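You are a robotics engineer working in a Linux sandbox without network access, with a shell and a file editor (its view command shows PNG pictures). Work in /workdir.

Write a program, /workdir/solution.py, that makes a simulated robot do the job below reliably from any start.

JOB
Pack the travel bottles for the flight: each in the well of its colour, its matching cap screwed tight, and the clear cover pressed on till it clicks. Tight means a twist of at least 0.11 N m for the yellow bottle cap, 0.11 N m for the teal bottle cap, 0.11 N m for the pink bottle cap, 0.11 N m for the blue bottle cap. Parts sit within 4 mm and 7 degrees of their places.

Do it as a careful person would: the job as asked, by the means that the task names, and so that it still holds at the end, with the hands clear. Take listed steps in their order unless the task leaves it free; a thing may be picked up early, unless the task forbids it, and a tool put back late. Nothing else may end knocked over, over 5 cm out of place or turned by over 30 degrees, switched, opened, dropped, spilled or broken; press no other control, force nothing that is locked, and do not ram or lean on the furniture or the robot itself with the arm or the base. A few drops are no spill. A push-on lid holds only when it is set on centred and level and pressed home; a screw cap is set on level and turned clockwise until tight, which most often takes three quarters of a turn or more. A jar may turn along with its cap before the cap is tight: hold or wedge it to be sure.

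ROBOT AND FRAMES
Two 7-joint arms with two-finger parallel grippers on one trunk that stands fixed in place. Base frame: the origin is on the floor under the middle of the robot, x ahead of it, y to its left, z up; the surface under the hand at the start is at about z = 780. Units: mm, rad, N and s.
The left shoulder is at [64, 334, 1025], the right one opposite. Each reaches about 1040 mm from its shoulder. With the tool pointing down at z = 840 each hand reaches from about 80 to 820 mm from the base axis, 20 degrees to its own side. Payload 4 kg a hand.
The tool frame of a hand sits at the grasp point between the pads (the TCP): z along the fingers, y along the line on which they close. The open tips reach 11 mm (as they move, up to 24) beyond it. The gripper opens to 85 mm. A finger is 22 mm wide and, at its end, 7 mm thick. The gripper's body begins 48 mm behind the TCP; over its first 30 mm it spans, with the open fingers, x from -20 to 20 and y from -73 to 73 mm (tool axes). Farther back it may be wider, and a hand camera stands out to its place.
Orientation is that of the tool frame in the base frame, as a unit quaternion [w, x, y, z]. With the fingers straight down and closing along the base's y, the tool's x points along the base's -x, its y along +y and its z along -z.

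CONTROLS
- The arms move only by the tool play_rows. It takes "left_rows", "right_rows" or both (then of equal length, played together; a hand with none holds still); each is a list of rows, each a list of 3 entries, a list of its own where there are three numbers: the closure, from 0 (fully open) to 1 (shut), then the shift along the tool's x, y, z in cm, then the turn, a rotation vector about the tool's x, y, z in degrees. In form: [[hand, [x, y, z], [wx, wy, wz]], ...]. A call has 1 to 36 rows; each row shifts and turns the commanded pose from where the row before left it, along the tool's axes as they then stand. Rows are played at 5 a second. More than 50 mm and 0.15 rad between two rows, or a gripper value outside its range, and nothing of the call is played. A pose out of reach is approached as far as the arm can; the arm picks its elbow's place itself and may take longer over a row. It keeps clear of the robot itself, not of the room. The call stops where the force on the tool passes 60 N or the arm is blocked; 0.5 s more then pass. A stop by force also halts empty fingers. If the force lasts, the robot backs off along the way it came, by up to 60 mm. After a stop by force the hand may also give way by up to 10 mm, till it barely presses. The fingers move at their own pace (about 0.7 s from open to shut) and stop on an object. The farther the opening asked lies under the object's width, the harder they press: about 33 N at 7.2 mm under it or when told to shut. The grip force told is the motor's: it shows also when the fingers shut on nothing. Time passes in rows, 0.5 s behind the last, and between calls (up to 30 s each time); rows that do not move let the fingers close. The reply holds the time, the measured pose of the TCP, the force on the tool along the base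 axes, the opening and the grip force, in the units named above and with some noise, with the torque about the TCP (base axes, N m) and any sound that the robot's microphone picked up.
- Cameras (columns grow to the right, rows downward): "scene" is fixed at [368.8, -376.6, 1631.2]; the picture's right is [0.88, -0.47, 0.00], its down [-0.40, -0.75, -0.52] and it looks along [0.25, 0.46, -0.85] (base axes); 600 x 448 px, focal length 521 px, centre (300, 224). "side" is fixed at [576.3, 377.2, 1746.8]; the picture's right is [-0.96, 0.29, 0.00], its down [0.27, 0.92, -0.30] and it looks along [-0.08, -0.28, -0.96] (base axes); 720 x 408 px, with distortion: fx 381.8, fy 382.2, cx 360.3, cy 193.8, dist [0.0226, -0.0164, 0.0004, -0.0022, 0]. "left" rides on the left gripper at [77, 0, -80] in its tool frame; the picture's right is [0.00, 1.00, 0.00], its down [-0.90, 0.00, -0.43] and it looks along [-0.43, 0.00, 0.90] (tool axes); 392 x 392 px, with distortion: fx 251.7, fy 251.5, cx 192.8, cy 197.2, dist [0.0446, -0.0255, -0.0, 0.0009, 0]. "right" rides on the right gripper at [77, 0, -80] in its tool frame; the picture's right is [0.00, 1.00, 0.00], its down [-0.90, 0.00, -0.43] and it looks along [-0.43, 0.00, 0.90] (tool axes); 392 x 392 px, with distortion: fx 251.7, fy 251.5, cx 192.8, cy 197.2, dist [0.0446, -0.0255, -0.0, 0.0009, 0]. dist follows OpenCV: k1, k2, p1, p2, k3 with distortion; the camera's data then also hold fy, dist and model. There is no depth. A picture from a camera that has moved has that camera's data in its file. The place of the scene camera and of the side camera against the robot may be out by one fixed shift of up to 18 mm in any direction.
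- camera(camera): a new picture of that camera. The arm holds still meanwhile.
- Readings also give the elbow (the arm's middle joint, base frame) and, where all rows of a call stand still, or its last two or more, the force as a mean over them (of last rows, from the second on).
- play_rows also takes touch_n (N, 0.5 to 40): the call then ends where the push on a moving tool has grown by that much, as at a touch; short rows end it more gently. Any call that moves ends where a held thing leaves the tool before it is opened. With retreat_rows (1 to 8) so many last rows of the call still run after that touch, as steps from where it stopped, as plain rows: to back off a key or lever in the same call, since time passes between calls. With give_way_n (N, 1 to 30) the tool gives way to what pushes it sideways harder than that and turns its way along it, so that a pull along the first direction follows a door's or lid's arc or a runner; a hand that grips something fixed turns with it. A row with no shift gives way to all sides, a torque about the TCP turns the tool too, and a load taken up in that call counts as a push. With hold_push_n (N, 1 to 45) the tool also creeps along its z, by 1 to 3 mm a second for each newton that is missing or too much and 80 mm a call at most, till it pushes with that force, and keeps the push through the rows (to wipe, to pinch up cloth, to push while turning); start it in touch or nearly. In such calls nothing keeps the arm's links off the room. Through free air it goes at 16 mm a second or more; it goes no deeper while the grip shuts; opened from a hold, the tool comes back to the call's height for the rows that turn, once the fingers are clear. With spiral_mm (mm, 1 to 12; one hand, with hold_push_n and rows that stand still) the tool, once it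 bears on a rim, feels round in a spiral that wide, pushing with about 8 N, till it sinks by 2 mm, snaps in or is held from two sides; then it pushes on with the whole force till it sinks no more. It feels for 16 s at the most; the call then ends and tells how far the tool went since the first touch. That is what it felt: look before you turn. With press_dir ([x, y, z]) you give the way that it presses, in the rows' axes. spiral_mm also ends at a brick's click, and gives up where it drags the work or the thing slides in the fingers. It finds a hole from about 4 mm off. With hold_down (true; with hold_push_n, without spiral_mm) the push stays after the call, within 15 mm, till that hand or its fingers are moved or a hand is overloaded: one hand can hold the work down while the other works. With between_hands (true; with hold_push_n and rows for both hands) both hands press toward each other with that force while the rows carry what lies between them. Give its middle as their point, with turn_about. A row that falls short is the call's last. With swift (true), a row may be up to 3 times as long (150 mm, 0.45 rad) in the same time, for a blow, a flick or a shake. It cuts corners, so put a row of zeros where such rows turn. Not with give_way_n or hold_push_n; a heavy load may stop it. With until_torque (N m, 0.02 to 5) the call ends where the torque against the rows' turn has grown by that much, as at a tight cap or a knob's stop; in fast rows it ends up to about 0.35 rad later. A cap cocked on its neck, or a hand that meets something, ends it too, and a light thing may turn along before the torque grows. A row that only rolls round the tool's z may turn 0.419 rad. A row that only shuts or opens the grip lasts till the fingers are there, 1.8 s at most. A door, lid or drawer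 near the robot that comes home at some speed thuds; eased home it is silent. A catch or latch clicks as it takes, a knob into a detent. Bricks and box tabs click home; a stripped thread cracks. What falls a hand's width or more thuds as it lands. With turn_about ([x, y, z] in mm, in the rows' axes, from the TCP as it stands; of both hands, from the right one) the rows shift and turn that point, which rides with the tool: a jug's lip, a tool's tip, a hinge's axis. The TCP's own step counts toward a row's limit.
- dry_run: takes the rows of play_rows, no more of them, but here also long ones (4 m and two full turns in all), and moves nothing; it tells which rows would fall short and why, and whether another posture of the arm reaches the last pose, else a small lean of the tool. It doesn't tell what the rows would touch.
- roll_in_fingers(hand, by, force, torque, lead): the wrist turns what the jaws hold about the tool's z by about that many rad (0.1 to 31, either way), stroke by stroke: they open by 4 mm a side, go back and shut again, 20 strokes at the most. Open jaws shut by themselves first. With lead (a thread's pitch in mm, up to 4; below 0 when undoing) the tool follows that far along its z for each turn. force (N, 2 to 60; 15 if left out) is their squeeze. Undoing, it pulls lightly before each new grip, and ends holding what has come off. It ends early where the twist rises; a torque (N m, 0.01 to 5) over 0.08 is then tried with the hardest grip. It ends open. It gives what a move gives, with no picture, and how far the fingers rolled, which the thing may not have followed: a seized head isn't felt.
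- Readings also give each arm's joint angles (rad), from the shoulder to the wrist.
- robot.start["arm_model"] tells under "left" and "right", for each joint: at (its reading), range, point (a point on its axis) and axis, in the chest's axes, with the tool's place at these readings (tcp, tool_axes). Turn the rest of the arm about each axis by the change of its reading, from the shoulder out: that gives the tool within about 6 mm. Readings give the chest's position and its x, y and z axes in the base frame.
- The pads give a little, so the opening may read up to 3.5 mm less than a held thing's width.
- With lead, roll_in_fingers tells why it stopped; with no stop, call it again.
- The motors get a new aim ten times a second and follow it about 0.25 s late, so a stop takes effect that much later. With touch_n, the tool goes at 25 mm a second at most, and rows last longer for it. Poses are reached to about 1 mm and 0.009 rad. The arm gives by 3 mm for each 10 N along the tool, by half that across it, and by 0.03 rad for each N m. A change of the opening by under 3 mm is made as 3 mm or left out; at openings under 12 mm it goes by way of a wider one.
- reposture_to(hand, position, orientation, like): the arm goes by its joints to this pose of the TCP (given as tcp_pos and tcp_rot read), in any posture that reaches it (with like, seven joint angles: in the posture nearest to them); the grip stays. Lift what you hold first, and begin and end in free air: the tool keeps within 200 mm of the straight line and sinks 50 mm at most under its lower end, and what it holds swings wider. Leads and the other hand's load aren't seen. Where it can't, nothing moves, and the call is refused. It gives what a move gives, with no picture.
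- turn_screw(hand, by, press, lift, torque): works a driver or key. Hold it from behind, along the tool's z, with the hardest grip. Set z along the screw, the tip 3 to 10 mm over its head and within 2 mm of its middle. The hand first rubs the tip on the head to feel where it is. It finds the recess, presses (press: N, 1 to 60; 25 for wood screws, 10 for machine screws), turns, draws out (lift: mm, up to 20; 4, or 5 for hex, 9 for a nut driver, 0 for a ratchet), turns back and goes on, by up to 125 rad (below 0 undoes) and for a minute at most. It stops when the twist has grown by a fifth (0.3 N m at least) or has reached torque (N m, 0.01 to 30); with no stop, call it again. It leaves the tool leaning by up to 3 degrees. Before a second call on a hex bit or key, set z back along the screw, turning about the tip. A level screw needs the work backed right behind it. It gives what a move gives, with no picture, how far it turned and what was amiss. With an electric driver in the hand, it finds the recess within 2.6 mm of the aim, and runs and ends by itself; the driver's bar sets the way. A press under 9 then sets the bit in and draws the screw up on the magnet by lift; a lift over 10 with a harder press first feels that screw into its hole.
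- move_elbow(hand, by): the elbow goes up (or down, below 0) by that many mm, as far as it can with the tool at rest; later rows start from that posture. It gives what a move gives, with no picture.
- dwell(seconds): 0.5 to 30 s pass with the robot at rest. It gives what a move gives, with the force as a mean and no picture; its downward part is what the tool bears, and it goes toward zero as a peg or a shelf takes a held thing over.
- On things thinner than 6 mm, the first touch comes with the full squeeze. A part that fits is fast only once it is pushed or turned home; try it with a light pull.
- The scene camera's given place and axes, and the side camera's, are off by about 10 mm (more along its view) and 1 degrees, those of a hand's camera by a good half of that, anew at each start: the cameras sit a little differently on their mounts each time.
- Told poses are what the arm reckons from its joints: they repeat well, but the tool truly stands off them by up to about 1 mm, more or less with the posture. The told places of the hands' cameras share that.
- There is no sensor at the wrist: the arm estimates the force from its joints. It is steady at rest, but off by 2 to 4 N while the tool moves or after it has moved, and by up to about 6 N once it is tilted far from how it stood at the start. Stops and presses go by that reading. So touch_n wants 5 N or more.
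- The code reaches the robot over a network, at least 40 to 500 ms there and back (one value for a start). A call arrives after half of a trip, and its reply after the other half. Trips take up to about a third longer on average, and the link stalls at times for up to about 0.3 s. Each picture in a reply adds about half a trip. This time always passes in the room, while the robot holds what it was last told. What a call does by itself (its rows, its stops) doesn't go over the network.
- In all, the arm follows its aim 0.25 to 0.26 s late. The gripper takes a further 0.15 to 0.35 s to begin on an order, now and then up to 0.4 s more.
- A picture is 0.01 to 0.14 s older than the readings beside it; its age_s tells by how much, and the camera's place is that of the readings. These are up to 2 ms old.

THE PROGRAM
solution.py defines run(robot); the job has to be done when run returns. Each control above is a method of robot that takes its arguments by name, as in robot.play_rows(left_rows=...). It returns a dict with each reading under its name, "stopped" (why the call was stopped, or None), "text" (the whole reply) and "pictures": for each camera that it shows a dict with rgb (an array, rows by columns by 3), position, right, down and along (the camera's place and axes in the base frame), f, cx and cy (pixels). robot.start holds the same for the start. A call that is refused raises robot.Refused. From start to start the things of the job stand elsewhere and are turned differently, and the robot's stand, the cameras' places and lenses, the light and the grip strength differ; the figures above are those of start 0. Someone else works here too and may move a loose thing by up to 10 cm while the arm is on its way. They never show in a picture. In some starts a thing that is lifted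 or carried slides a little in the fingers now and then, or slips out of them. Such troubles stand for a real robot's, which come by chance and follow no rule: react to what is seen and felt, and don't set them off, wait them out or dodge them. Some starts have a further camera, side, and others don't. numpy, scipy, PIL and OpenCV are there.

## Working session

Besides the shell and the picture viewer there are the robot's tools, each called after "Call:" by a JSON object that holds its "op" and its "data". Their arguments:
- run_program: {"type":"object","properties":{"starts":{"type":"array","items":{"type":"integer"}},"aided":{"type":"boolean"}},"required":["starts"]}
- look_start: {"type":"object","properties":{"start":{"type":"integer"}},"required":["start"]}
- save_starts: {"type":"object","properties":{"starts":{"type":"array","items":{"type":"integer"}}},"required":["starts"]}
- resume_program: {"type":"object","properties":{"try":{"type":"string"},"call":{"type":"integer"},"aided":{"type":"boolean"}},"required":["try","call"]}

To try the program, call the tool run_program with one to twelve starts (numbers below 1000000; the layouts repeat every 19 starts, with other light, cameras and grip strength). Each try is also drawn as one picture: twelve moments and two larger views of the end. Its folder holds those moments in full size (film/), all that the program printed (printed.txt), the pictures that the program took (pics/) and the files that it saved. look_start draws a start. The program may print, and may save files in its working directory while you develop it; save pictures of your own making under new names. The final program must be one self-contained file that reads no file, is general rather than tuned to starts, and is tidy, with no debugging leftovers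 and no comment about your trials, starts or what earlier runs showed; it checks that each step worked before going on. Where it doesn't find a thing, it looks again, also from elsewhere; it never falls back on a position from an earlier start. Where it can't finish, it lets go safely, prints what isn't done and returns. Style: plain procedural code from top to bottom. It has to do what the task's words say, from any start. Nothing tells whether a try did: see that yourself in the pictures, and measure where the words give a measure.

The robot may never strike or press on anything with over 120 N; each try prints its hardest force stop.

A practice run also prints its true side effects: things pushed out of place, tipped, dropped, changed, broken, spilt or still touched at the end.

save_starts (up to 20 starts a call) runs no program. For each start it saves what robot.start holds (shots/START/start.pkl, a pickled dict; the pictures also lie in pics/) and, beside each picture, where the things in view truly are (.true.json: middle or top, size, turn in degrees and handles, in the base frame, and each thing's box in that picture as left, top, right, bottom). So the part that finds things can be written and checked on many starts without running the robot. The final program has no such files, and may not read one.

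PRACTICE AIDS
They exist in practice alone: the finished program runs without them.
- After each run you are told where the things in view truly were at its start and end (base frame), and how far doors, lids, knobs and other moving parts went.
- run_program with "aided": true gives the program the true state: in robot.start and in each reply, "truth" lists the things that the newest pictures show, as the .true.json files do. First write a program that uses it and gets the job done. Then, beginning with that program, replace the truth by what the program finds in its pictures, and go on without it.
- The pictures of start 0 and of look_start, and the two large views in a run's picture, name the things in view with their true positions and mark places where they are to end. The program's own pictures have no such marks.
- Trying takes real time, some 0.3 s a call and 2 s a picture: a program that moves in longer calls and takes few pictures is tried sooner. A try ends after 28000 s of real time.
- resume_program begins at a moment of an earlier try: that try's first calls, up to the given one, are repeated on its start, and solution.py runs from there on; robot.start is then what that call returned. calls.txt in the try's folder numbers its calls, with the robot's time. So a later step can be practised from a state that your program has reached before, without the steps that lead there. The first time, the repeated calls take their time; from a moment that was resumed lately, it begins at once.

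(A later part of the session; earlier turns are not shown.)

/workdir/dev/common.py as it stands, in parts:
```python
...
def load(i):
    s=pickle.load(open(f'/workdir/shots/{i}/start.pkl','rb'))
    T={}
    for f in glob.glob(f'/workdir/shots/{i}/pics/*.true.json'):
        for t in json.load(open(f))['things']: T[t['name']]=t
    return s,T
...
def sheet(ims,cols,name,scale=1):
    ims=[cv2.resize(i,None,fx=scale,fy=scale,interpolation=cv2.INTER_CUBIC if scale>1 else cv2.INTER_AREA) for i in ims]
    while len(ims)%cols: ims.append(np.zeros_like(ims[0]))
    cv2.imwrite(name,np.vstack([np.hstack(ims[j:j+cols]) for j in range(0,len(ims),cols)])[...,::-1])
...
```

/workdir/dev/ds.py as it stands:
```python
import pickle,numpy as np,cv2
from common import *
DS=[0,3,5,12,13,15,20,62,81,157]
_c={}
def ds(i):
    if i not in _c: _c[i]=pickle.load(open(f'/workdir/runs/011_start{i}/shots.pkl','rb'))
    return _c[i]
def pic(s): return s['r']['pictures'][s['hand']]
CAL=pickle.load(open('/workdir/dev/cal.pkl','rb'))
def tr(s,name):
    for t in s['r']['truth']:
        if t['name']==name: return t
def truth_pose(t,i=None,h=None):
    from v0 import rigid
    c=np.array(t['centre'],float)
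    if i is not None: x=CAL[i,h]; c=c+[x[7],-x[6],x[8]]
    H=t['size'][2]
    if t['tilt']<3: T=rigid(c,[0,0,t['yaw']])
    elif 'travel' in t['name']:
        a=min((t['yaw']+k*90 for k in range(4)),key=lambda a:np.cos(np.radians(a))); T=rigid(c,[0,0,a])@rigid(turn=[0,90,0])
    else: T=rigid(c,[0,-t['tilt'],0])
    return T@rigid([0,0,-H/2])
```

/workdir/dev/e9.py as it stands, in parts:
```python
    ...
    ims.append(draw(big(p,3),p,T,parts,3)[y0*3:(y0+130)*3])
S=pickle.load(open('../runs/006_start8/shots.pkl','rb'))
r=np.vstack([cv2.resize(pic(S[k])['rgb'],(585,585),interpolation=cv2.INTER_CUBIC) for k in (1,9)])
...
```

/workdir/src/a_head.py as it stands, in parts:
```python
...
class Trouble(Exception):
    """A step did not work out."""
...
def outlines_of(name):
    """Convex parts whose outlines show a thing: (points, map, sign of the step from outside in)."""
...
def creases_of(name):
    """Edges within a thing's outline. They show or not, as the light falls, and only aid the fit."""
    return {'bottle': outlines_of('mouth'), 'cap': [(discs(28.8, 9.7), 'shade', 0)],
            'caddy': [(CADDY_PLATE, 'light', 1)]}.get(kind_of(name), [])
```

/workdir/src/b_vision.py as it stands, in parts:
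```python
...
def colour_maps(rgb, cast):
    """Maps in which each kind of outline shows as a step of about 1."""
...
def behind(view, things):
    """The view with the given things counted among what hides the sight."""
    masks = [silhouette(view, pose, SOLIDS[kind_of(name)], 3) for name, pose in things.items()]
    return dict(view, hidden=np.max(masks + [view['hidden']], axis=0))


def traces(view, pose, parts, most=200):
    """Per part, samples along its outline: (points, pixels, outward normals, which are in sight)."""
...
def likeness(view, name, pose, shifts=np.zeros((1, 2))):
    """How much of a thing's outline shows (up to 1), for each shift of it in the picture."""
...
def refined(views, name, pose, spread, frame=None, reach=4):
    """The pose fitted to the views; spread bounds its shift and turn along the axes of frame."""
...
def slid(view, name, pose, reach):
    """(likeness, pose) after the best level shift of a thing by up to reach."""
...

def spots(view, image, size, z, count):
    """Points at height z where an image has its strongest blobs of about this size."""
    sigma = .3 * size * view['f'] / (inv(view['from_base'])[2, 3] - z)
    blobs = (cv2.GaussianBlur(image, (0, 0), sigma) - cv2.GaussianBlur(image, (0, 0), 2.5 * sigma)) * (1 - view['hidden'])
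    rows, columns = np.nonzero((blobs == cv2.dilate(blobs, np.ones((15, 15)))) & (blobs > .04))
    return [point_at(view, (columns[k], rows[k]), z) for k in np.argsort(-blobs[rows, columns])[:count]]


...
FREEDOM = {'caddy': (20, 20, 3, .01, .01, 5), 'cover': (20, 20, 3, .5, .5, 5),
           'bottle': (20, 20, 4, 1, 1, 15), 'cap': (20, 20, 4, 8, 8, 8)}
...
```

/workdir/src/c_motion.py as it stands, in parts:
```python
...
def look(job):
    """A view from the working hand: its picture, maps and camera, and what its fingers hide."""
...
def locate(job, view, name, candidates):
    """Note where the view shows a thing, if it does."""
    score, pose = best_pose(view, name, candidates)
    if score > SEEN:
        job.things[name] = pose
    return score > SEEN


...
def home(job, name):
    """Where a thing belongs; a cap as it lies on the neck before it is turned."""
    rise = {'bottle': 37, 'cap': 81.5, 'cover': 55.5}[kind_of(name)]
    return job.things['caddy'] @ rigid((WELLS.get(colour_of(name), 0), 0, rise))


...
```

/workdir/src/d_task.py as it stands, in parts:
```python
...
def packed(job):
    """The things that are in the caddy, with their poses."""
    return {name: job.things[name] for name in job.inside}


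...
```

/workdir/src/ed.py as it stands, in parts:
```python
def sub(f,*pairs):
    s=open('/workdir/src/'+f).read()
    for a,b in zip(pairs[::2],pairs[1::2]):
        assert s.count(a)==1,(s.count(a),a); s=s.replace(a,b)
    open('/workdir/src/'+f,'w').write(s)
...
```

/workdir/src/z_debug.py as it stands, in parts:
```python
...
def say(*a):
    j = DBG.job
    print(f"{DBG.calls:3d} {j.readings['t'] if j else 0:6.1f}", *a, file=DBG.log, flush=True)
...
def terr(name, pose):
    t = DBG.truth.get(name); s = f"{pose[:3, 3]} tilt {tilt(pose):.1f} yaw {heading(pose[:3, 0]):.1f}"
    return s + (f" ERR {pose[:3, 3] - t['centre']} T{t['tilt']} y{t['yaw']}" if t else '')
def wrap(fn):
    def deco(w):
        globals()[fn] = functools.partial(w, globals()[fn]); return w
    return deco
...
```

```bash
cd /workdir; cat src/d_task.py
```

```text
# ---------------------------------------------------------------- taking and putting

GRIP_WIDTH = {'bottle': 36, 'cap': 29, 'cover': 60}
SPINS = {'bottle': range(0, 360, 90), 'cap': range(0, 360, 15), 'cover': (90, 270)}
FITTING_LEANS = {'bottle': (0, 10, 20, 30), 'cap': (0, 10, 20), 'cover': (20, 30, 37, 44, 52)}
SHIFTING_LEANS = (0, 15, -15, 30, -30, 45, -45, 90, -90, 135, -135)
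STRAIGHT_RUN = {'bottle': 40, 'cap': 30, 'cover': 110}  # over a goal, to be reached without leaning


def grasp(kind, spin, lean):
    """The tool's pose in the frame of the thing that it grips."""
    height, depth = {'bottle': (14, 10), 'cap': (4 if abs(lean) < 90 else 0, 14), 'cover': (54, 9)}[kind]
    return tool_pose((0, 0, height), spin, lean) @ rigid((0, 0, -depth - 3 * (abs(lean) in (45, 135))))


def effort(job, hand, pose, name, gap):
    """How awkward a tool pose is, the fingers this much wider than the thing; infinite if barred."""
    across = -SIDES[hand] * pose[1, 3]
    if abs(pose[2, 1]) > .5 or pose[2, 2] > -.55 or across > 290:
        return np.inf
    if not all(in_reach(job, hand, raised(pose, up)) for up in (0, STRAIGHT_RUN[kind_of(name)])):
        return np.inf
    arm = wrist(job, hand, pose)
    droop = np.degrees(np.arccos((FOREARM ** 2 + arm @ arm - UPPER_ARM ** 2) / (2 * FOREARM * norm(arm))))
    forearm = posed((0, 0, 0), heading(arm), angle_between(arm, (0, 0, 1)) + droop)
    bend = angle_between(forearm[:3, 2], pose[:3, 2])
    twist = abs(coordinates(job, hand, pose)[3] - heading(arm))
    balls = hand_balls(GRIP_WIDTH[kind_of(name)] + gap)
    room = min(clearance(job, pose, balls, name), (apply(pose, balls[:, :3])[:, 2] - balls[:, 3])[balls[:, 3] > 10].min() - job.level)
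    if twist > 135 or not 12 < bend < 108 or room < -3:
        return np.inf
    excesses = 3 * (15 - room), (30 - bend) / 2, (norm(arm) - 690) / 4, (across - 120) / 10
    return twist / 10 + 30 * abs(pose[2, 1]) + np.maximum(excesses, 0).sum()


def plan(job, name, goals, leans):
    """The easiest (hand, grasp to take it by, goal, grasp as it is at the goal), or None."""
    kind, options = kind_of(name), []
    for hand, lean in product(SIDES, leans):
        grasps = [grasp(kind, spin, lean) for spin in SPINS[kind]]
        taking = [effort(job, hand, job.things[name] @ one, name, 20) for one in grasps]
        for goal in goals if min(taking) < np.inf else []:
            putting = [effort(job, hand, goal @ one, name, 9) for one in grasps]
            cost = min(taking) + min(putting) + abs(lean) / 4 + norm((goal - job.things[name])[:3, 3]) / 30
            options.append((cost, hand, grasps[np.argmin(taking)], goal, grasps[np.argmin(putting)]))
    best = min(options, key=lambda option: option[0], default=[np.inf])
    return best[1:] if best[0] < np.inf else None


def free_spots(job, name):
    """Plain, empty places that both hands reach, those nearest to the thing's home first."""
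    patch = np.array([(x, y, 0) for x, y in product(range(-40, 41, 4), repeat=2) if np.hypot(x, y) <= 40])
    room = max(SIZE[kind_of(name)]) / 2 + 35
    found = []
    for x, y in product(range(380, 601, 20), range(-180, 181, 30)):
        if clearance(job, rigid((x, y, job.level + 10)), np.zeros((1, 4)), name) > room:
            for view in (mounted(job, view) for view in job.overview):
                at = pixels(view, rigid((x, y, job.level)), patch)[None]
                if not sample(view['hidden'], at).any() and norm(sample(view['maps']['tint'], at)[0].std(0)) < .06:
                    found.append((x, y))
                    break
    return sorted(found, key=lambda spot: norm(home(job, name)[:2, 3] - spot))


def plan_shift(job, name):
    """A plan that leaves a thing upright on a free spot, or else lying so that it can be stood up."""
    width, _, height = SIZE[kind_of(name)]
    places = free_spots(job, name)
    places = places[:3] + places[3::max(1, len(places) // 5)]
    along = heading(job.things['caddy'][:3, 0])
    upright = [posed((*at, job.level + height / 2), along + turn) for at in places for turn in (0, 30, -30)]
    lying = [posed((*at, job.level + width / 2), along + turn, 90) for at in places for turn in (0, 180)]
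    return plan(job, name, upright, SHIFTING_LEANS) or plan(job, name, lying, SHIFTING_LEANS)


def holds(job, kind):
    return abs(job.readings[job.hand + '_opening'] + 1 - GRIP_WIDTH[kind]) < 4


def take(job, name, hand, taking, putting):
    """Grip a thing, after a last look at it from just above, and lift it a little."""
    kind = kind_of(name)
    use(job, hand)
    travel(job, job.things[name] @ taking @ rigid((0, 0, -65)), GRIP_WIDTH[kind] + 22)
    view = look(job)
    rough = slid(view, name, job.things[name], 8)[1]
    pose = refined([view], name, rough, (10, 10, 2, .5, .5, .5 if kind == 'cap' else 4))[1]
    if likeness(view, name, pose)[0] < .4:
        raise Trouble(f'the {name} is no longer where it was')
    job.things[name] = pose
    if move(job, pose @ taking @ rigid((0, 0, -50)), pose @ taking, touch_n=10)['stopped']:
        raise Trouble(f'the hand met something on its way down to the {name}')
    move(job, width=GRIP_WIDTH[kind] - 14, rest=2)
    if not holds(job, kind):
        raise Trouble(f'the fingers did not get the {name}')
    job.load, job.grip = name, inv(putting)
    move(job, raised(tool(job), 25), step=12)


def carry(job, goal, back, up):
    """Bring the load over a goal, short of it by back; see how it sits in the fingers by then."""
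    name, pose = job.load, goal @ inv(job.grip)
    travel(job, rigid(back * np.cross(pose[:3, 1], (0, 0, 1)) + (0, 0, up)) @ pose)
    if not holds(job, kind_of(name)):
        raise Trouble(f'the {name} slipped out of the fingers')
    view = look(job)
    measure_grip(job, view)
    return behind(view, {name: tool(job) @ job.grip})


def measure_grip(job, view):
    """Fit the load's pose in the tool frame: between the pads it can slide and swing."""
    pads, fits = tool(job) @ rigid((0, 0, 10)), []
    for swing, slide in (0, 0), (-12, 0), (12, 0), (0, 7), (-28, 0), (28, 0):
        guess = pads @ rigid((0, 0, slide), (0, swing, 0)) @ inv(pads) @ tool(job) @ job.grip
        guess = max((pads @ rigid((x, 0, 0)) @ inv(pads) @ guess for x in (0, -2, 2, -4, 4, -6, 6, -9, 9)),
                    key=lambda pose: likeness(view, job.load, pose)[0])
        agreement, pose = refined([view], job.load, guess, (4, 1, 4, .5, 6, .5), pads, 6)
        fits.append((agreement + .04 * (swing == slide == 0), pose))
    pose = max(fits, key=lambda result: result[0])[1]
    if likeness(view, job.load, pose)[0] < .35:
        raise Trouble(f'the {job.load} does not show in the fingers as it should')
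    job.grip = inv(tool(job)) @ pose


def lower(job, goal, beyond=4):
    """Lower the load straight down on a goal till it touches; how far above the goal that is."""
    pose = goal @ inv(job.grip)
    if not in_reach(job, job.hand, pose):
        raise Trouble(f'the {job.load} cannot be brought there as it is held')
    move(job, raised(pose, tool(job)[2, 3] - pose[2, 3]), rest=1)
    touched = move(job, raised(pose, -beyond - 6), touch_n=6)['stopped']
    job.things[job.load] = tool(job) @ job.grip
    return tool(job)[2, 3] - pose[2, 3] if touched else -np.inf


def release(job, kind):
    """Open the fingers a little and draw them back."""
    job.load = None
    move(job, width=GRIP_WIDTH[kind] + 9, rest=2)
    move(job, tool(job) @ rigid((0, 0, -55)), step=20, rest=1)


def set_down(job, goal):
    """Stand the load on a free spot, be that on the board or on the table beside it."""
    carry(job, goal, 0, 25)
    if lower(job, goal, BOARD_THICKNESS + 4) > 8:
        raise Trouble(f'something is under the {job.load}')
    release(job, kind_of(job.load))


def fetch(job, name):
    """Take a thing so that it can be put home. If it first has to be shifted, do only that."""
    direct = plan(job, name, [home(job, name)], FITTING_LEANS[kind_of(name)])
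    chosen = direct or plan_shift(job, name)
    if not chosen:
        raise Trouble(f'no hand can take the {name} as it lies')
    hand, taking, goal, putting = chosen
    take(job, name, hand, taking, putting)
    if not direct:
        set_down(job, goal)
    return bool(direct)


def get_clear(job):
    """After trouble: put down what the hand still holds, and draw it back."""
    name = job.load
    if name:
        job.things[name] = tool(job) @ job.grip
    if name and holds(job, kind_of(name)):
        move(job, raised(tool(job), 20), step=10)
        rest = job.level + SIZE[kind_of(name)][2] / 2
        goals = [posed((*at, rest), heading(job.things[name][:3, 0])) for at in free_spots(job, name)]
        goals = [goal for goal in goals if effort(job, job.hand, goal @ inv(job.grip), name, 9) < np.inf]
        if goals:
            travel(job, raised(goals[0], 30) @ inv(job.grip))
        move(job, raised(tool(job), job.level - tool(job)[2, 3]), touch_n=6)
        job.things[name] = tool(job) @ job.grip
    job.load = None
    move(job, width=min(max(job.width[job.hand], job.readings[job.hand + '_opening'] + 10), FULLY_OPEN), rest=2)
    move(job, tool(job) @ rigid((0, 0, -55)), step=20)


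# ---------------------------------------------------------------- the steps of the job

THREAD_PITCH = 3
TIGHT = .3          # N m to stop at: well over the 0.11 asked for and over the reading's noise
STROKE = 120


def packed(job):
    """The things that are in the caddy, with their poses."""
    return {name: job.things[name] for name in job.inside}


def track_caddy(job, view):
    """Refit the caddy to a view; what is in it goes along."""
    before = job.things['caddy']
    if not locate(job, behind(view, packed(job)), 'caddy', [(before, 12)]):
        job.lost = True
        raise Trouble('the caddy is no longer where it was')
    for name in job.inside:
        job.things[name] = job.things['caddy'] @ inv(before) @ job.things[name]


def seat_bottle(job, name):
    """Stand a bottle in its well."""
    find(job, name)
    if not is_home(job, name):
        if not fetch(job, name):
            return False
        track_caddy(job, carry(job, home(job, name), 15, 105 if job.inside else 45))
        if abs(lower(job, home(job, name))) > 6:
            raise Trouble(f'the {name} did not go down into its well')
        release(job, 'bottle')
        view = look(job)
        track_caddy(job, behind(view, {name: job.things[name]}))
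        if not (locate(job, view, name, [(home(job, name), 6)]) and is_home(job, name)):
            raise Trouble(f'the {name} does not stand in its well')
    job.inside.append(name)
    return True


def neck_of(job, view, name):
    """Where the view shows that a cap has to go: on the mouth of its bottle."""
    bottle = home(job, colour_of(name) + ' bottle')
    _, found = refined([view], 'mouth', slid(view, 'mouth', bottle, 5)[1], (3, 3, .01, .01, .01, .01), reach=2)
    if likeness(view, 'mouth', found)[0] < .3:
        raise Trouble(f'the neck for the {name} does not show')
    return found @ inv(bottle) @ home(job, name)


def seat_cap(job, name):
    """Lay a cap level on the neck of its bottle."""
    find(job, name)
    if not is_home(job, name):
        if not fetch(job, name):
            return False
        view = carry(job, home(job, name), 25, 32)
        track_caddy(job, view)
        if abs(lower(job, neck_of(job, view, name))) > 4.5:
            raise Trouble(f'the {name} did not go down over the neck')
        release(job, 'cap')
    return True


def screw_cap(job, name):
    """Turn a cap clockwise, stroke by stroke, till the torque has stopped the wrist twice running."""
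    centre = job.things[name][:3, 3]
    use(job, min(SIDES, key=lambda hand: norm(shoulder(job, hand) - centre)))
    first = heading(centre - shoulder(job, job.hand)) + STROKE / 2
    lean = next((lean for lean in range(0, 31, 3)
                 if in_reach(job, job.hand, rigid(centre + (0, 0, 8)) @ grasp('cap', first, lean))), 30)
    travel(job, rigid(centre + (0, 0, 45)) @ grasp('cap', 0, lean), GRIP_WIDTH['cap'] + 14)
    view = look(job)
    track_caddy(job, behind(view, {name: job.things[name]}))
    if not (locate(job, view, name, [(job.things[name], 6)]) and is_home(job, name)):
        raise Trouble(f'the {name} does not lie level on its bottle')
    centre, turned, stops = job.things[name][:3, 3].copy(), 0, 0
    move(job, rigid(centre + (0, 0, 25)) @ grasp('cap', first, lean))
    while stops < 2:
        if turned > 3 * 360:
            raise Trouble(f'the {name} turns without getting tight')
        move(job, rigid(centre) @ grasp('cap', first, lean))
        move(job, width=GRIP_WIDTH['cap'] - 14, rest=2)
        if not holds(job, 'cap'):
            raise Trouble(f'the fingers did not get the {name}')
        left, stops = STROKE, 0
        while left > 10 and stops < 2:
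            start, pivot = tool(job), rigid(centre)
            arc = [pivot @ posed((0, 0, -min(8, 2 * k) - THREAD_PITCH * angle / 360), -angle) @ inv(pivot) @ start
                   for k, angle in enumerate(np.linspace(0, left, int(left / 4) + 2)[1:], 1)]
            stopped = move(job, *arc, raised(arc[-1], 8), until_torque=TIGHT)['stopped']
            gone = heading(start[:3, 0]) - heading(tool(job)[:3, 0])
            left, turned = left - gone, turned + gone
            stops = (stops + 1 if gone < 12 else 1) if stopped else 0
            centre[2] = max(centre[2] - THREAD_PITCH * gone / 360, home(job, name)[2, 3] - 6)
        move(job, width=GRIP_WIDTH['cap'] + 9, rest=2)
    release(job, 'cap')
    seen = locate(job, look(job), name, [(rigid(centre), 6)])
    if not (seen and is_home(job, name) and job.things[name][2, 3] < home(job, name)[2, 3] - 3):
        raise Trouble(f'the {name} is not down on its bottle')
    job.inside.append(name)
    return True


def close_bottle(job, name):
    return seat_cap(job, name) and screw_cap(job, name)


def press_cover(job, name):
    """Set the cover on the caddy and press, harder each time, till it clicks."""
    find(job, name)
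    if not fetch(job, name):
        return False
    track_caddy(job, carry(job, home(job, name), 140, 110))
    if abs(lower(job, home(job, name))) > 6:
        raise Trouble('the cover did not go down over the rim of the caddy')
    for force in 25, 40:
        if move(job, raised(tool(job), -55), step=2, touch_n=force).get('heard'):
            break
    else:
        raise Trouble('the cover did not click')
    release(job, 'cover')
    job.inside.append(name)
    return True


def persist(job, step, subject):
    """Repeat a step till it is done, getting clear after each trouble."""
    last = Trouble(f'the {subject} could not be brought within reach')
    for _ in range(10):
        try:
            if step(job, subject):
                return
        except Trouble as trouble:
            last = trouble
            get_clear(job)
    raise last


def run(robot):
    job = SimpleNamespace(robot=robot, readings=dict(robot.start), hand=None, load=None, grip=None,
                          width=dict.fromkeys(SIDES, FULLY_OPEN), mount=dict.fromkeys(SIDES, np.eye(4)), cast={},
                          level=780 + BOARD_THICKNESS, overview=[], aside=0, things={}, inside=[])
    bottles, caps = [colour + ' bottle' for colour in WELLS], [colour + ' cap' for colour in WELLS]
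    try:
        for job.hand in SIDES:
            reposture(job, parking(job, job.hand))
        survey(job)
        search_overview(job, 'caddy')
        for hand in SIDES:
            persist(job, calibrate, hand)
        for name in bottles + caps + ['cover']:
            search_overview(job, name)
        for name in bottles:
            persist(job, seat_bottle, name)
        for name in caps:
            persist(job, close_bottle, name)
        persist(job, press_cover, 'cover')
    except Trouble as trouble:
        print(f'Stopped: {trouble}. Not done:', ', '.join(name for name in bottles + caps + ['cover'] if name not in job.inside))
    travel(job, parking(job, job.hand), FULLY_OPEN)
```

```bash
cd /workdir; cat src/z_debug.py; cat src/build.sh; cat src/ed.py; ls runs runs/012_start8; head -70 runs/012_start8/log.txt | cut -c1-220
```

```text
# ================= development wrapper (not part of the final program)
import pickle, time, traceback, functools
np.set_printoptions(precision=1, suppress=True, linewidth=200)
DBG = SimpleNamespace(calls=0, log=None, truth={}, shots=[], job=None, troubles=[], depth=0)
def say(*a):
    j = DBG.job
    print(f"{DBG.calls:3d} {j.readings['t'] if j else 0:6.1f}", *a, file=DBG.log, flush=True)
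def _short(n): w = n.split(); return w[-1] if w[-1] in ('caddy', 'cover') else w[0] + ' ' + w[-1]
def terr(name, pose):
    t = DBG.truth.get(name); s = f"{pose[:3, 3]} tilt {tilt(pose):.1f} yaw {heading(pose[:3, 0]):.1f}"
    return s + (f" ERR {pose[:3, 3] - t['centre']} T{t['tilt']} y{t['yaw']}" if t else '')
def wrap(fn):
    def deco(w):
        globals()[fn] = functools.partial(w, globals()[fn]); return w
    return deco
@wrap('order')
def _(f, job, control, **kw):
    DBG.job = job; r = f(job, control, **kw); DBG.calls += 1; h = job.hand
    for t in r.get('truth') or []:
        if 'centre' in t and control == 'camera': DBG.truth[_short(t['name'])] = t
    if control != 'camera':
        x = {k: v for k, v in kw.items() if not k.endswith('_rows') and control == 'play_rows'}
        odd = [f'{k}={v}' for k, v in r.items() if 'reach' in k or k == 'heard' or 'short' in k]
        say('   .', h[0], len(kw.get(h + '_rows', [])), x or '', coordinates(job, h, tool(job)), 'w', r[h + '_opening'], 'F', np.array(r[h + '_ft_force']), 'Mz', r[h + '_wrist_torque'][2], 'q', np.array(r[h + '_joint angles'])[[2, 4, 5, 6]], (r['stopped'] or '')[:24], *odd)
    return r
@wrap('look')
def _(f, job):
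    v = f(job)
    DBG.shots.append(dict(call=DBG.calls, view={k: x for k, x in v.items() if k != 'maps'}, cast=job.cast[job.hand], tool=tool(job), load=job.load, grip=job.grip, things=dict(job.things), inside=list(job.inside), truth=dict(DBG.truth), level=job.level, by=[s.name for s in traceback.extract_stack()[-9:-1] if s.name != '_']))
    say('   picture', len(DBG.shots) - 1); return v
@wrap('best_pose')
def _(f, view, name, c):
    s, p = f(view, name, c)
    if p is not None and s > .3 or len(c) < 3 and len(c): say('  see', name, f'{s:.2f}', terr(name, p) if p is not None else '')
    return s, p
@wrap('measure_tilt')
def _(f, job, name, *a): f(job, name, *a); say('  tilt', name, terr(name, job.things[name]))
@wrap('measure_grip')
def _(f, job, view):
    g = job.grip; f(job, view); d = job.grip @ inv(g); p = tool(job) @ job.grip
    say('  grip', job.load, 'shift', (job.grip - g)[:3, 3], 'turn', Rotation.from_matrix(d[:3, :3]).as_rotvec(degrees=True), f'{likeness(view, job.load, p)[0]:.2f}', terr(job.load, p))
@wrap('neck_of')
def _(f, job, view, name):
    p = f(job, view, name); say('  neck', (p - home(job, name))[:3, 3], f"{likeness(view, 'mouth', raised(p, -44.5))[0]:.2f}", terr(colour_of(name) + ' bottle', raised(p, -44.5))); return p
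@wrap('lower')
def _(f, job, *a, **k): r = f(job, *a, **k); say('  lowered', job.load, f'{r:.1f}'); return r
@wrap('plan')
def _(f, job, name, goals, leans, *a):
    t = time.process_time(); r = f(job, name, goals, leans, *a)
    say('  plan', name, len(goals), f'{time.process_time() - t:.1f}s', r and (r[0], coordinates(job, r[0], job.things[name] @ r[1]), coordinates(job, r[0], r[2] @ r[3]))); return r
@wrap('calibrate')
def _(f, job, hand): r = f(job, hand); say('  mount', hand, job.mount[hand][:3, 3], Rotation.from_matrix(job.mount[hand][:3, :3]).as_rotvec(degrees=True), terr('caddy', job.things['caddy'])); return r
@wrap('persist')
def _(f, job, step, subject):
    def logged(job, subject):
        say('STEP', subject)
        pickle.dump({k: ([{a: b for a, b in o.items() if a != 'maps'} for o in v] if k == 'overview' else v) for k, v in vars(job).items() if k != 'robot'}, open(f'state{DBG.calls}.pkl', 'wb'))
        if len(DBG.troubles) >= MAX_TROUBLES: raise KeyboardInterrupt
        return step(job, subject)
    return f(job, logged, subject)
def _init(self, text): Exception.__init__(self, text); self.text = text
def _note(self, text):
    Exception.__init__(self, text)
    if 'within reach' not in text: say('TROUBLE', text); DBG.troubles.append(f'{DBG.calls}:{text[:60]}')
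Trouble.__init__ = _note
MAX_TROUBLES = 4
@wrap('run')
def _(f, robot):
    DBG.log = open('log.txt', 'w')
    try: (globals().get('test') or f)(robot)
    except BaseException: say(traceback.format_exc()); print(traceback.format_exc()[-300:])
    pickle.dump(DBG.shots, open('shots.pkl', 'wb'))
    print('inside', len(DBG.job.inside), 'calls', DBG.calls, 'pics', len(DBG.shots), 'cpu', round(time.process_time()), DBG.troubles)
_run = run
def run(robot): _run(robot)
def restore(robot, path):
    job = SimpleNamespace(robot=robot, **pickle.load(open(path, 'rb'))); job.readings.update(robot.start)
    job.overview = [dict(v, maps=colour_maps(v['rgb'], job.cast[v['hand']])) for v in job.overview]
    DBG.job = job; DBG.calls = int(path.split('state')[-1][:-4]); return job
#!/bin/sh
cd /workdir/src
if [ "$1" = final ]; then cat a_head.py b_vision.py c_motion.py d_task.py > ../solution.py
else cat a_head.py b_vision.py c_motion.py d_task.py z_debug.py "$@" > ../solution.py; fi
python -m py_compile ../solution.py && wc -l ../solution.py
def sub(f,*pairs):
    s=open('/workdir/src/'+f).read()
    for a,b in zip(pairs[::2],pairs[1::2]):
        assert s.count(a)==1,(s.count(a),a); s=s.replace(a,b)
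    open('/workdir/src/'+f,'w').write(s)
def func(f,name,new):
    import re
    s=open('/workdir/src/'+f).read(); a=s.index('\ndef '+name+'(')+1; m=re.search(r'\n\n\n',s[a:]); b=a+m.start() if m else len(s.rstrip())
    open('/workdir/src/'+f,'w').write(s[:a]+new.strip('\n')+s[b:] if new.strip() else s[:a]+s[b+3:])
runs:
002_start0
003_start8
004_start8
005_start8
006_start8
007_start8
008_start8
009_start8
011_start0
011_start12
011_start13
011_start15
011_start157
011_start20
011_start3
011_start5
011_start62
011_start81
012_start8

runs/012_start8:
calls.txt
film
film.png
log.txt
pics
printed.txt
shots.pkl
solution.py
state19.pkl
state29.pkl
state40.pkl
state54.pkl
state68.pkl
state82.pkl
state96.pkl
  1    6.5    . l 0  [ 400.2  480.1 1099.8   -0.3  -14.9    0.1] w 85.1 F [-1.  -0.7  0.8] Mz 0.11 q [ 0.5 -0.1  1.2  0.5] 
  2   13.2    . r 0  [ 399.9 -480.8 1100.1    0.1  -14.9    0.2] w 85.1 F [0.  2.2 0.9] Mz 0.04 q [ 0.1 -0.1  1.2  0.6] 
  3   17.3    . r 15  [ 630.8  -69.8 1098.4   -0.2  -16.8   -0.3] w 85.1 F [-1.   0.6 -0.1] Mz 0.09 q [-0.2  0.3  1.4 -0.6] 
  4   17.3    picture 0
  5   21.0    . r 9  [ 418.6  -70.7 1099.     0.1  -17.2   -0.1] w 85.1 F [-1.1  0.6 -0.8] Mz 0.04 q [-0.3  0.3  1.2 -0.9] 
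  6   21.0    picture 1
  7   24.8    . r 10  [ 418.2 -340.7 1099.9    0.1  -16.9    0.2] w 85.1 F [-1.1  0.9  0.5] Mz 0.1 q [ 0.1 -0.   1.1  0. ] 
  8   24.8    picture 2
  9   28.5    . r 9  [ 629.2 -319.6 1099.3   -0.4  -17.1    0.3] w 85.1 F [-0.1  1.7  0.4] Mz -0.11 q [ 0.1 -0.1  1.2  0. ] 
 10   28.5    picture 3
 11   32.4    . r 10  [ 399.9 -480.8 1101.1    0.3  -14.9   -0.5] w 85.1 F [1.  1.1 1.9] Mz 0.04 q [ 0.3 -0.1  1.2  0.5] 
 12   36.4    . l 15  [ 630.5   70.9 1101.3    0.3  -16.9    0.1] w 85.1 F [-1.1 -0.1  0.6] Mz 0.05 q [ 0.1  0.   1.4 -0.5] 
 13   36.4    picture 4
 14   40.2    . l 9  [ 418.2   70.4 1099.9   -0.2  -17.1   -0.2] w 85.1 F [0.8 0.7 1.6] Mz -0.1 q [ 0.1  0.2  1.2 -0.8] 
 15   40.2    picture 5
 16   44.2    . l 10  [ 417.7  340.  1099.1    0.1  -17.1    0.1] w 85.1 F [ 0.4 -0.3  1.7] Mz 0.0 q [ 0.5  0.1  1.1 -0.1] 
 17   44.2    picture 6
 18   47.9    . l 9  [ 629.2  320.3 1099.8    0.2  -17.    -0.3] w 85.1 F [-0.8 -0.6  1.6] Mz 0.03 q [ 0.6 -0.3  1.3  0.2] 
 19   47.9    picture 7
 19   47.9   see caddy 0.73 [ 643.1 -111.5  795.5] tilt 0.0 yaw -90.1 ERR [-1.9 -1.5 -9.5] T0 y-90.0
 19   47.9   see caddy 0.65 [ 641.9 -112.9  792.1] tilt 0.0 yaw -90.2 ERR [ -3.1  -2.9 -12.9] T0 y-90.0
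 19   47.9   see caddy 0.35 [ 641.6 -115.3  797.6] tilt 0.0 yaw -90.6 ERR [-3.4 -5.3 -7.4] T0 y-90.0
 19   47.9   see caddy 0.70 [ 644.  -115.5  798.6] tilt 0.0 yaw -90.3 ERR [-1.  -5.5 -6.4] T0 y-90.0
 19   47.9   see caddy 0.81 [ 644.5 -114.3  811.9] tilt 0.0 yaw -89.9 ERR [-0.5 -4.3  6.9] T0 y-90.0
 19   47.9   see caddy 0.64 [ 645.9 -114.9  810.3] tilt 0.0 yaw -89.7 ERR [ 0.9 -4.9  5.3] T0 y-90.0
 19   47.9 STEP left
 20   56.3    . l 15  [ 592.5 -114.2 1042.5   -0.1  -16.8    0.1] w 85.1 F [ 0.4 -0.3  1.5] Mz -0.01 q [ 0.5 -0.2  1.5 -0.6] 
 21   56.3    picture 8
 22   61.1    . l 14  [632.6 -70.8 964.6 -75.  -15.    0.3] w 85.1 F [ 0.6 -0.2  0.3] Mz 0.07 q [ 0.1 -0.3  1.3  0.9] 
 23   61.1    picture 9
 24   68.3    . l 26  [ 632.8 -127.8  970.4   49.9   -5.   -10.4] w 85.1 F [0.2 0.8 1.8] Mz 0.06 q [ 0.5 -0.4  1.5 -1.5] 
 25   68.3    picture 10
 26   72.5    . l 12  [ 518.3 -114.5  939.7   -0.3  -45.     0.1] w 85.1 F [-1.8 -0.1  0.1] Mz 0.02 q [ 0.9  0.2  0.5 -1.1] 
 27   72.5    picture 11
 28   76.5    . l 9  [ 625.2 -113.6  959.6    0.2   -7.2   -2.1] w 85.1 F [-0.5  0.   1.7] Mz -0.03 q [ 0.3 -0.3  1.6 -0.6] 
 29   76.5    picture 12
 29   76.5   mount left [-2.3 -0.6  6.6] [ 0.1 -0.3  0.3] [ 645.2 -109.8  805.2] tilt 0.0 yaw -90.3 ERR [0.2 0.2 0.2] T0 y-90.0
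 29   76.5 STEP right
 30   83.7    . l 22  [ 399.6  479.7 1099.9    0.1  -14.8    0.1] w 85.1 F [-0.2  0.4  1.2] Mz -0.06 q [ 0.7 -0.1  1.2  0.5] 
 31   87.6    . r 14  [ 594.5 -110.7 1037.6   -0.4  -17.1    0.1] w 85.1 F [1.3 1.2 1. ] Mz 0.0 q [-0.1  0.2  1.1 -0.5] 
 32   87.6    picture 13
 33   92.4    . r 15  [ 634.  -153.4  957.8   75.   -15.2    0.4] w 85.1 F [-0.7  3.2  0.7] Mz 0.0 q [-0.5  0.1  1.1  1. ] 
 34   92.4    picture 14
 35   98.3    . r 20  [633.  -95.  962.8 -49.8  -5.4  -0.2] w 85.1 F [0.3 1.  0.5] Mz 0.06 q [ 0.2 -0.1  1.4 -1.2] 
 36   98.3    picture 15
 37  103.0    . r 12  [ 519.4 -110.3  932.5    0.   -44.9    0.2] w 85.1 F [-2.   1.4  1.9] Mz 0.39 q [ 1.1  1.1 -0.1 -1.8] 
 38  103.0    picture 16
 39  107.3    . r 9  [ 625.1 -109.4  954.3   -0.1   -5.     0. ] w 85.1 F [1.1 1.2 1.1] Mz -0.03 q [-0.1  0.1  1.2 -0.5] 
 40  107.3    picture 17
 40  107.3   mount right [ -6.5   0.6 -14.7] [-0.   0.4  0.7] [ 644.3 -109.4  804. ] tilt 0.0 yaw -90.9 ERR [-0.7  0.6 -1. ] T0 y-90.0
 40  107.3   see yellow bottle 0.82 [ 702.9 -409.7  833.9] tilt 0.4 yaw -1.2 ERR [-2.1  0.3 -0.1] T0 y-90.0
 40  107.3   see yellow bottle 0.44 [661.2  -9.7 834. ] tilt 0.2 yaw 1.4 ERR [-43.8 400.3  -0. ] T0 y-90.0
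 40  107.3   see teal bottle 0.87 [ 589.9 -319.4  832.6] tilt 0.3 yaw -0.0 ERR [-5.1  0.6 -1.4] T0 y-90.0
 40  107.3   see teal bottle 0.34 [ 590.8 -322.3  833.6] tilt 0.1 yaw 87.4 ERR [-4.2 -2.3 -0.4] T0 y-90.0
 40  107.3   see teal bottle 0.89 [ 594.6 -320.8  834.4] tilt 0.2 yaw -0.6 ERR [-0.4 -0.8  0.4] T0 y-90.0
 40  107.3   see teal bottle 0.85 [ 594.3 -317.7  834.1] tilt 0.1 yaw -0.9 ERR [-0.7  2.3  0.1] T0 y-90.0
 40  107.3   see pink bottle 0.42 [ 660.8 -134.5  834.2] tilt 0.1 yaw 2.3 ERR [ 65.8 275.5   0.2] T0 y-90.0
 40  107.3   see pink bottle 0.87 [ 592.9 -410.7  834.6] tilt 0.0 yaw -1.4 ERR [-2.1 -0.7  0.6] T0 y-90.0
 40  107.3   see pink bottle 0.87 [ 593.  -407.9  833.7] tilt 0.2 yaw -1.2 ERR [-2.   2.1 -0.3] T0 y-90.0
 40  107.3   see blue bottle 0.69 [ 700.4 -320.5  833.6] tilt 0.3 yaw 87.0 ERR [-4.6 -0.5 -0.4] T0 y-90.0
 40  107.3   see blue bottle 0.88 [ 704.2 -319.3  834.7] tilt 0.1 yaw -0.9 ERR [-0.8  0.7  0.7] T0 y-90.0
 40  107.3   see yellow cap 0.88 [573.3  86.5 795.3] tilt 25.0 yaw -44.4 ERR [-1.7  6.5 -3.7] T0 y-90.0
 40  107.3   see yellow cap 0.86 [579.8  82.8 795.1] tilt 25.0 yaw -134.4 ERR [ 4.8  2.8 -3.9] T0 y-90.0
 40  107.3   see yellow cap 0.71 [571.   80.9 796.1] tilt 19.8 yaw 0.2 ERR [-4.   0.9 -2.9] T0 y-90.0
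 40  107.3   see yellow cap 0.91 [578.8  79.4 796.1] tilt 18.4 yaw -179.9 ERR [ 3.8 -0.6 -2.9] T0 y-90.0
 40  107.3   see yellow cap 0.67 [574.4  76.1 795.9] tilt 95.2 yaw 44.1 ERR [-0.6 -3.9 -3.1] T0 y-90.0
 40  107.3   see yellow cap 0.81 [571.3  77.1 795.7] tilt 15.2 yaw 45.2 ERR [-3.7 -2.9 -3.3] T0 y-90.0
 40  107.3   see teal cap 0.91 [577.8 224.5 795.2] tilt 1.9 yaw 0.1 ERR [ 2.8  4.5 -3.8] T0 y-90.0
 40  107.3   see teal cap 0.44 [632.  -56.8 795.4] tilt 89.3 yaw -176.7 ERR [  57.  -276.8   -3.6] T0 y-90.0
 40  107.3   see teal cap 0.92 [574.2 222.7 795.3] tilt 2.7 yaw 0.1 ERR [-0.8  2.7 -3.7] T0 y-90.0
```

```bash
cd /workdir; grep -n "STEP yellow" runs/012_start8/log.txt | head -2; awk '$1>=41 && $1<=56' runs/012_start8/log.txt | cut -c1-200; cat dev/ev.py dev/common.py
```

```text
87: 40  107.3 STEP yellow bottle
107: 54  149.4 STEP yellow bottle
 41  121.3    . r 11  [ 651.4 -410.1  962.8   -0.1  -17.     0.1] w 85.1 F [-0.8  1.5  0.8] Mz 0.12 q [-0.2  0.1  0.9  0.1] 
 42  121.3    picture 18
 42  121.3   see yellow bottle 0.88 [ 703.8 -408.9  835.9] tilt 0.4 yaw -0.9 ERR [-1.2  1.1  1.9] T0 y-90.0
 42  121.3   plan yellow bottle 1 0.0s ('right', array([ 703.8, -408.7,  859.9,   -0.9,    0.1,   -0.4]), array([645.5, -25.4, 865. ,  -0.9,   0. ,  -0. ]))
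 43  125.3    . r 6  [ 704.1 -408.2  925.2   -0.7   -0.    -0.6] w 58.0 F [ 0.8  1.3 -1.3] Mz -0.11 q [-0.1  0.1  1.4  0.1] 
 44  125.3    picture 19
 45  129.9    . r 3 {'touch_n': 10} [ 704.9 -408.9  859.5   -0.7    0.1   -0.1] w 58.3 F [-0.7  1.2  0.3] Mz 0.18 q [-0.1  0.1  1.3  0.1] 
 46  131.8    . r 2  [ 704.7 -408.9  859.8   -0.7    0.1   -0.1] w 34.7 F [-0.8  1.1  1.1] Mz 0.19 q [-0.1  0.1  1.3  0.1] 
 47  133.5    . r 3  [ 704.7 -408.6  884.2   -0.7    0.1   -0.1] w 34.7 F [-0.4  1.7 -1.7] Mz -0.06 q [-0.1  0.1  1.3  0.1] 
 48  137.7    . r 16  [632.1 -24.6 909.9  -1.3   0.1  -0.2] w 34.7 F [-0.8  1.1 -0.9] Mz -0.01 q [-0.1  0.1  1.4 -0.6] 
 49  137.7    picture 20
 49  137.7   grip yellow bottle shift [-2.1 -0.4  4.4] turn [-0.4  1.9  0.1] 0.92 [629.9 -24.3 881.5] tilt 1.9 yaw -91.4 ERR [-3.1  0.7 -2.5] T0 y-91.0
 49  137.7   see caddy 0.45 [ 642.7 -109.5  804.7] tilt 0.0 yaw -90.9 ERR [-2.3  0.5 -0.3] T0 y-90.0
 49  137.7 TROUBLE the caddy is no longer where it was
 50  140.3    . r 3  [632.2 -24.9 929.6  -1.3   0.1  -0.3] w 34.7 F [ 0.1  1.7 -1.2] Mz -0.04 q [-0.1  0.1  1.5 -0.6] 
 51  142.8    . r 7  [483.3 -31.1 890.8  -1.4   1.8   0.7] w 34.7 F [0.5 0.6 1.2] Mz -0.1 q [-0.1  0.1  1.1 -0.7] 
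 52  146.0    . r 3 {'touch_n': 6} [483.6 -31.3 851.4  -1.4   1.8   0.6] w 34.7 F [-1.   1.2  0.6] Mz 0.11 q [-0.1  0.1  1.  -0.7] stopped in row 2 (right 
 53  147.8    . r 2  [483.7 -31.1 851.4  -1.4   1.8   0.6] w 44.8 F [-1.1  1.3  0.7] Mz 0.14 q [-0.1  0.1  1.  -0.7] 
 54  149.4    . r 3  [485.4 -31.7 906.3  -1.4   1.8   0.6] w 44.8 F [0.4 1.7 0.4] Mz -0.2 q [-0.1  0.1  1.1 -0.7] 
 54  149.4 STEP yellow bottle
 55  151.8    . r 7  [430.  -31.2 964.    0.3 -17.1   0.1] w 84.8 F [0.1 2.3 1.6] Mz -0.03 q [-0.1  0.3  0.8 -1. ] 
 56  151.8    picture 21
 56  151.8   see yellow bottle 0.86 [481.3 -30.5 826. ] tilt 0.3 yaw -91.8 ERR [-0.7  0.5  1. ] T0 y-91.0
 56  151.8   plan yellow bottle 1 0.0s ('right', array([481.2, -30.6, 850. ,  -1.8,  -0.2,   0.2]), array([645.5, -25.4, 865. ,  -0.9,   0. ,  -0. ]))
from ds import *
import sys,time
for f in ('a_head','b_vision'): exec(open(f'/workdir/src/{f}.py').read())
np.set_printoptions(precision=1,suppress=True,linewidth=220)
NOM=np.eye(4); a=np.radians(25.48); NOM[:3,:3]=np.array([[0,1,0],[-np.cos(a),0,-np.sin(a)],[-np.sin(a),0,np.cos(a)]]).T; NOM[:3,3]=[77,0,-80]
def fingers(w,back=-11):
    return [np.array(list(product(xs,(s*(w/2+y0),s*(w/2+y1)),zs))) for s in(-1,1) for xs,y0,y1,zs in(((back,11),0,12,(-18,22-w*w/650)),((back,14),0,40,(-50,-16)))]
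def mk(i,s,w):
    h=s['hand']; p=pic(s); x=CAL[i,h]
    cast=colour_cast([pic(q) for q in ds(i)['shots'] if q['hand']==h][:1])
    v=dict(p,from_base=inv(camera_pose(p)@rigid(x[:3],x[3:6])),maps=colour_maps(p['rgb'],cast))
    m=silhouette(v,camera_pose(p)@inv(NOM),fingers(w),3); m[:3]=m[-3:]=m[:,:3]=m[:,-3:]=1; v['hidden']=m
    return v
def short(n): w=n.split(); return w[-1] if w[-1] in('caddy','cover') else w[0]+' '+w[-1]
def err(name,T,T0):
    k=kind_of(name); ya=(heading((inv(T0)@T)[:3,0])+45)%90-45
    return np.r_[T[:3,3]-T0[:3,3],angle_between(T[:3,2],T0[:3,2]),0 if k=='cap' else ya]
def over(v,name,T,s=2,im=None):
    if im is None: im=cv2.resize(v['rgb'],None,fx=s,fy=s,interpolation=cv2.INTER_CUBIC)
    for on,at,out,vis in traces(v,T,outlines_of(name)+creases_of(name)):
        for u in at[vis]: cv2.circle(im,tuple(((u+.5)*s-.5).round().astype(int).tolist()),0 if s<3 else 1,(255,0,0),-1)
    return im
def tp(t,i,h): return truth_pose(t,i,h)@rigid((0,0,t['size'][2]/2))
import pickle,json,glob,numpy as np
def load(i):
    s=pickle.load(open(f'/workdir/shots/{i}/start.pkl','rb'))
    T={}
    for f in glob.glob(f'/workdir/shots/{i}/pics/*.true.json'):
        for t in json.load(open(f))['things']: T[t['name']]=t
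    return s,T
def brief(T):
    o=[]
    for n in sorted(T,key=lambda n:n.split()[-1]+n):
        t=T[n]
        if 'yaw' not in t: continue
        w=n.split(); nm=w[0][0]+w[-1][:3]
        o.append(f"{nm}({t['centre'][0]:.0f},{t['centre'][1]:.0f},{t['centre'][2]:.0f} y{t['yaw']:.0f}"+(f" T{t['tilt']}" if t['tilt'] else '')+")")
    return ' '.join(o)
import cv2
def sheet(ims,cols,name,scale=1):
    ims=[cv2.resize(i,None,fx=scale,fy=scale,interpolation=cv2.INTER_CUBIC if scale>1 else cv2.INTER_AREA) for i in ims]
    while len(ims)%cols: ims.append(np.zeros_like(ims[0]))
    cv2.imwrite(name,np.vstack([np.hstack(ims[j:j+cols]) for j in range(0,len(ims),cols)])[...,::-1])
import os
def allstarts(): return sorted(int(d) for d in os.listdir('/workdir/shots'))
def proj0(p,P):
    R=np.array([p['right'],p['down'],p['along']]); q=(np.atleast_2d(P)-p['position'])@R.T
    x=q[:,:2]/q[:,2:]; r2=(x**2).sum(1,keepdims=True); k=p.get('dist',[0]*5)
    x=x*(1+k[0]*r2+k[1]*r2*r2)
    return x*[p['f'],p.get('fy',p['f'])]+[p['cx'],p['cy']]
```

```bash
cd /workdir/dev; cat > rp.py <<'E'
import sys,time,pickle,glob,os
from common import sheet
for f in ('a_head','b_vision','c_motion','d_task'): exec(open(f'/workdir/src/{f}.py').read())
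np.set_printoptions(precision=1,suppress=True,linewidth=220)
def rdir(r):
    g=glob.glob(f'/workdir/runs/{r}') or glob.glob('/workdir/runs/%03d_start%s'%(int(r.split('_')[0]),r.split('_')[1])); return g[0]
def shots(r): return pickle.load(open(rdir(r)+'/shots.pkl','rb'))
def V(s): return dict(s['view'],maps=colour_maps(s['view']['rgb'],s['cast']))
def big(v,s=2,hid=True):
    im=cv2.resize(v['rgb'],None,fx=s,fy=s,interpolation=cv2.INTER_CUBIC)
    if hid:
        c,_=cv2.findContours(cv2.resize(v['hidden'],None,fx=s,fy=s,interpolation=0),cv2.RETR_LIST,cv2.CHAIN_APPROX_NONE); cv2.drawContours(im,c,-1,(0,255,0),1)
    return im
def over(v,name,T,s=2,im=None,col=(255,0,0)):
    if im is None: im=big(v,s)
    for on,at,out,vis in traces(v,T,outlines_of(name)+creases_of(name)):
        for u in at[vis]: cv2.circle(im,tuple(((u+.5)*s-.5).round().astype(int).tolist()),0 if s<3 else 1,col,-1)
    return im
if __name__=='__main__':
    S=shots(sys.argv[1]); ims=[]; sc=2 if len(sys.argv)<6 else 1
    for k in sys.argv[2:]:
        raw=k.endswith('r'); s=S[int(k.rstrip('r'))]; v=V(s); im=big(v,sc,not raw)
        if not raw:
            for n,p in s['things'].items():
                if n==s['load']: p=s['tool']@s['grip']
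                if (v['from_base']@p)[2,3]>30: over(v,n,p,sc,im)
        cv2.putText(im,k,(5,20),0,.6,(255,255,255),2); ims.append(im)
    sheet(ims,min(len(ims),3 if sc==2 else 4),'/workdir/dev/o.png')
E
python rp.py 12_8 19 20
```

```text
(no output)
```

View /workdir/dev/o.png

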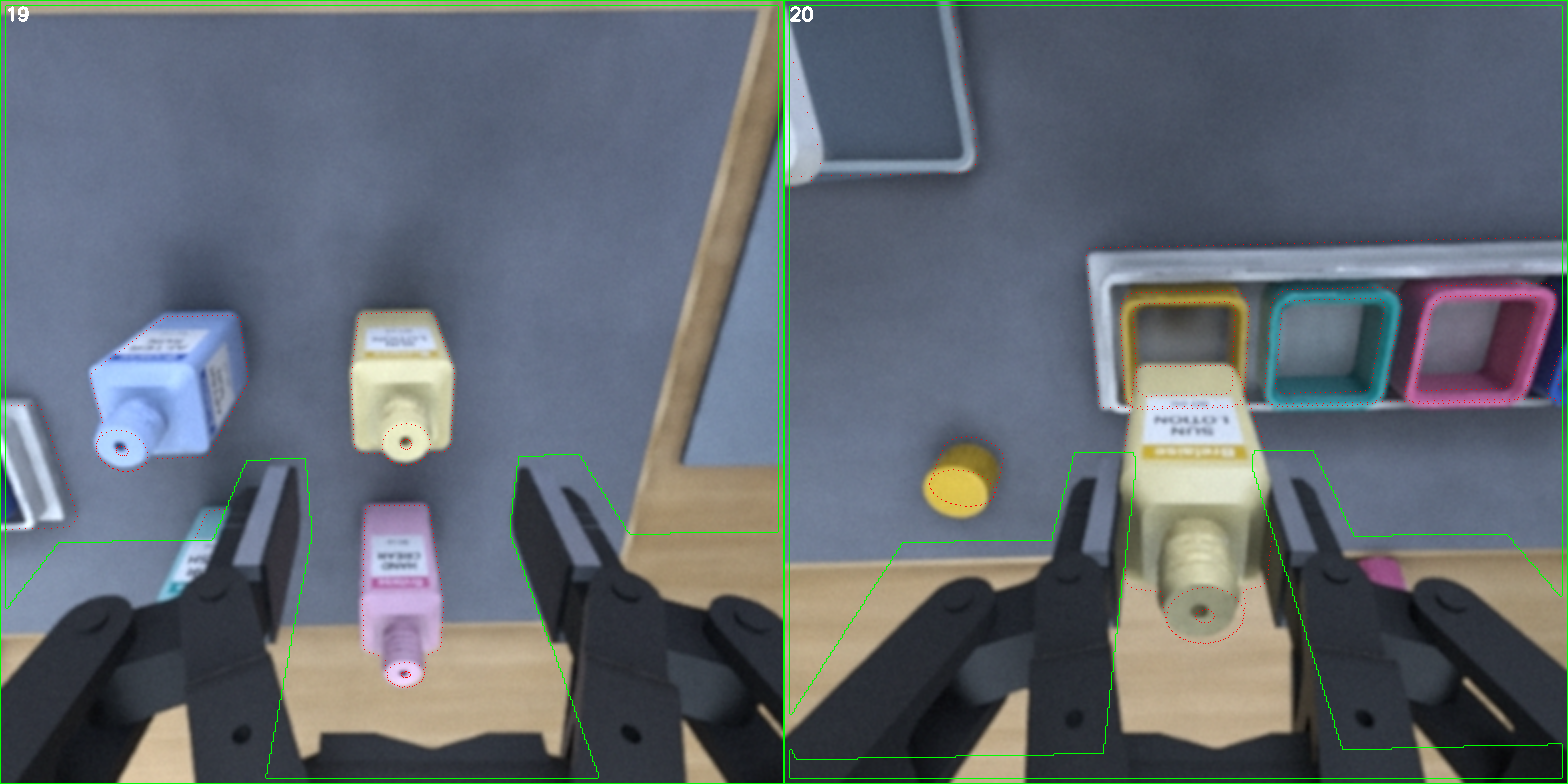

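```bash
cd /workdir/src; cat > /tmp/e.py <<'E'
import sys; sys.path.insert(0,'/workdir/src')
from ed import *
sub('b_vision.py','''def spots(view''','''def followed(view, name, pose, reach, spread):
    """The exact pose of a thing that should be within reach of the given one."""
    pose = refined([view], name, slid(view, name, pose, reach)[1], spread, reach=3)[1]
    if likeness(view, name, pose)[0] < .4:
        raise Trouble(f'the {name} does not show where it should')
    return pose


def spots(view''')
sub('d_task.py','''    view = look(job)
    rough = slid(view, name, job.things[name], 8)[1]
    pose = refined([view], name, rough, (10, 10, 2, .5, .5, .5 if kind == 'cap' else 4))[1]
    if likeness(view, name, pose)[0] < .4:
        raise Trouble(f'the {name} is no longer where it was')
    job.things[name] = pose
''','''    spread = (10, 10, 2, .5, .5, .5 if kind == 'cap' else 4)
    pose = job.things[name] = followed(look(job), name, job.things[name], 8, spread)
''','''    if not locate(job, behind(view, packed(job)), 'caddy', [(before, 12)]):
        job.lost = True
        raise Trouble('the caddy is no longer where it was')
''','''    job.things['caddy'] = followed(behind(view, packed(job)), 'caddy', before, 12, FREEDOM['caddy'])
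''','''    _, found = refined([view], 'mouth', slid(view, 'mouth', bottle, 5)[1], (3, 3, .01, .01, .01, .01), reach=2)
    if likeness(view, 'mouth', found)[0] < .3:
        raise Trouble(f'the neck for the {name} does not show')
    return found @ inv(bottle) @ home(job, name)''','''    return followed(view, 'mouth', bottle, 5, (3, 3, .01, .01, .01, .01)) @ inv(bottle) @ home(job, name)''')
sub('z_debug.py','''@wrap('measure_tilt')''','''@wrap('followed')
def _(f, view, name, pose, *a):
    p = f(view, name, pose, *a); say('  follow', name, f'{likeness(view, name, p)[0]:.2f}', (p - pose)[:3, 3], terr(name, p)); return p
@wrap('measure_tilt')''')
E
python /tmp/e.py; ./build.sh
```

```text
1058 ../solution.py
```

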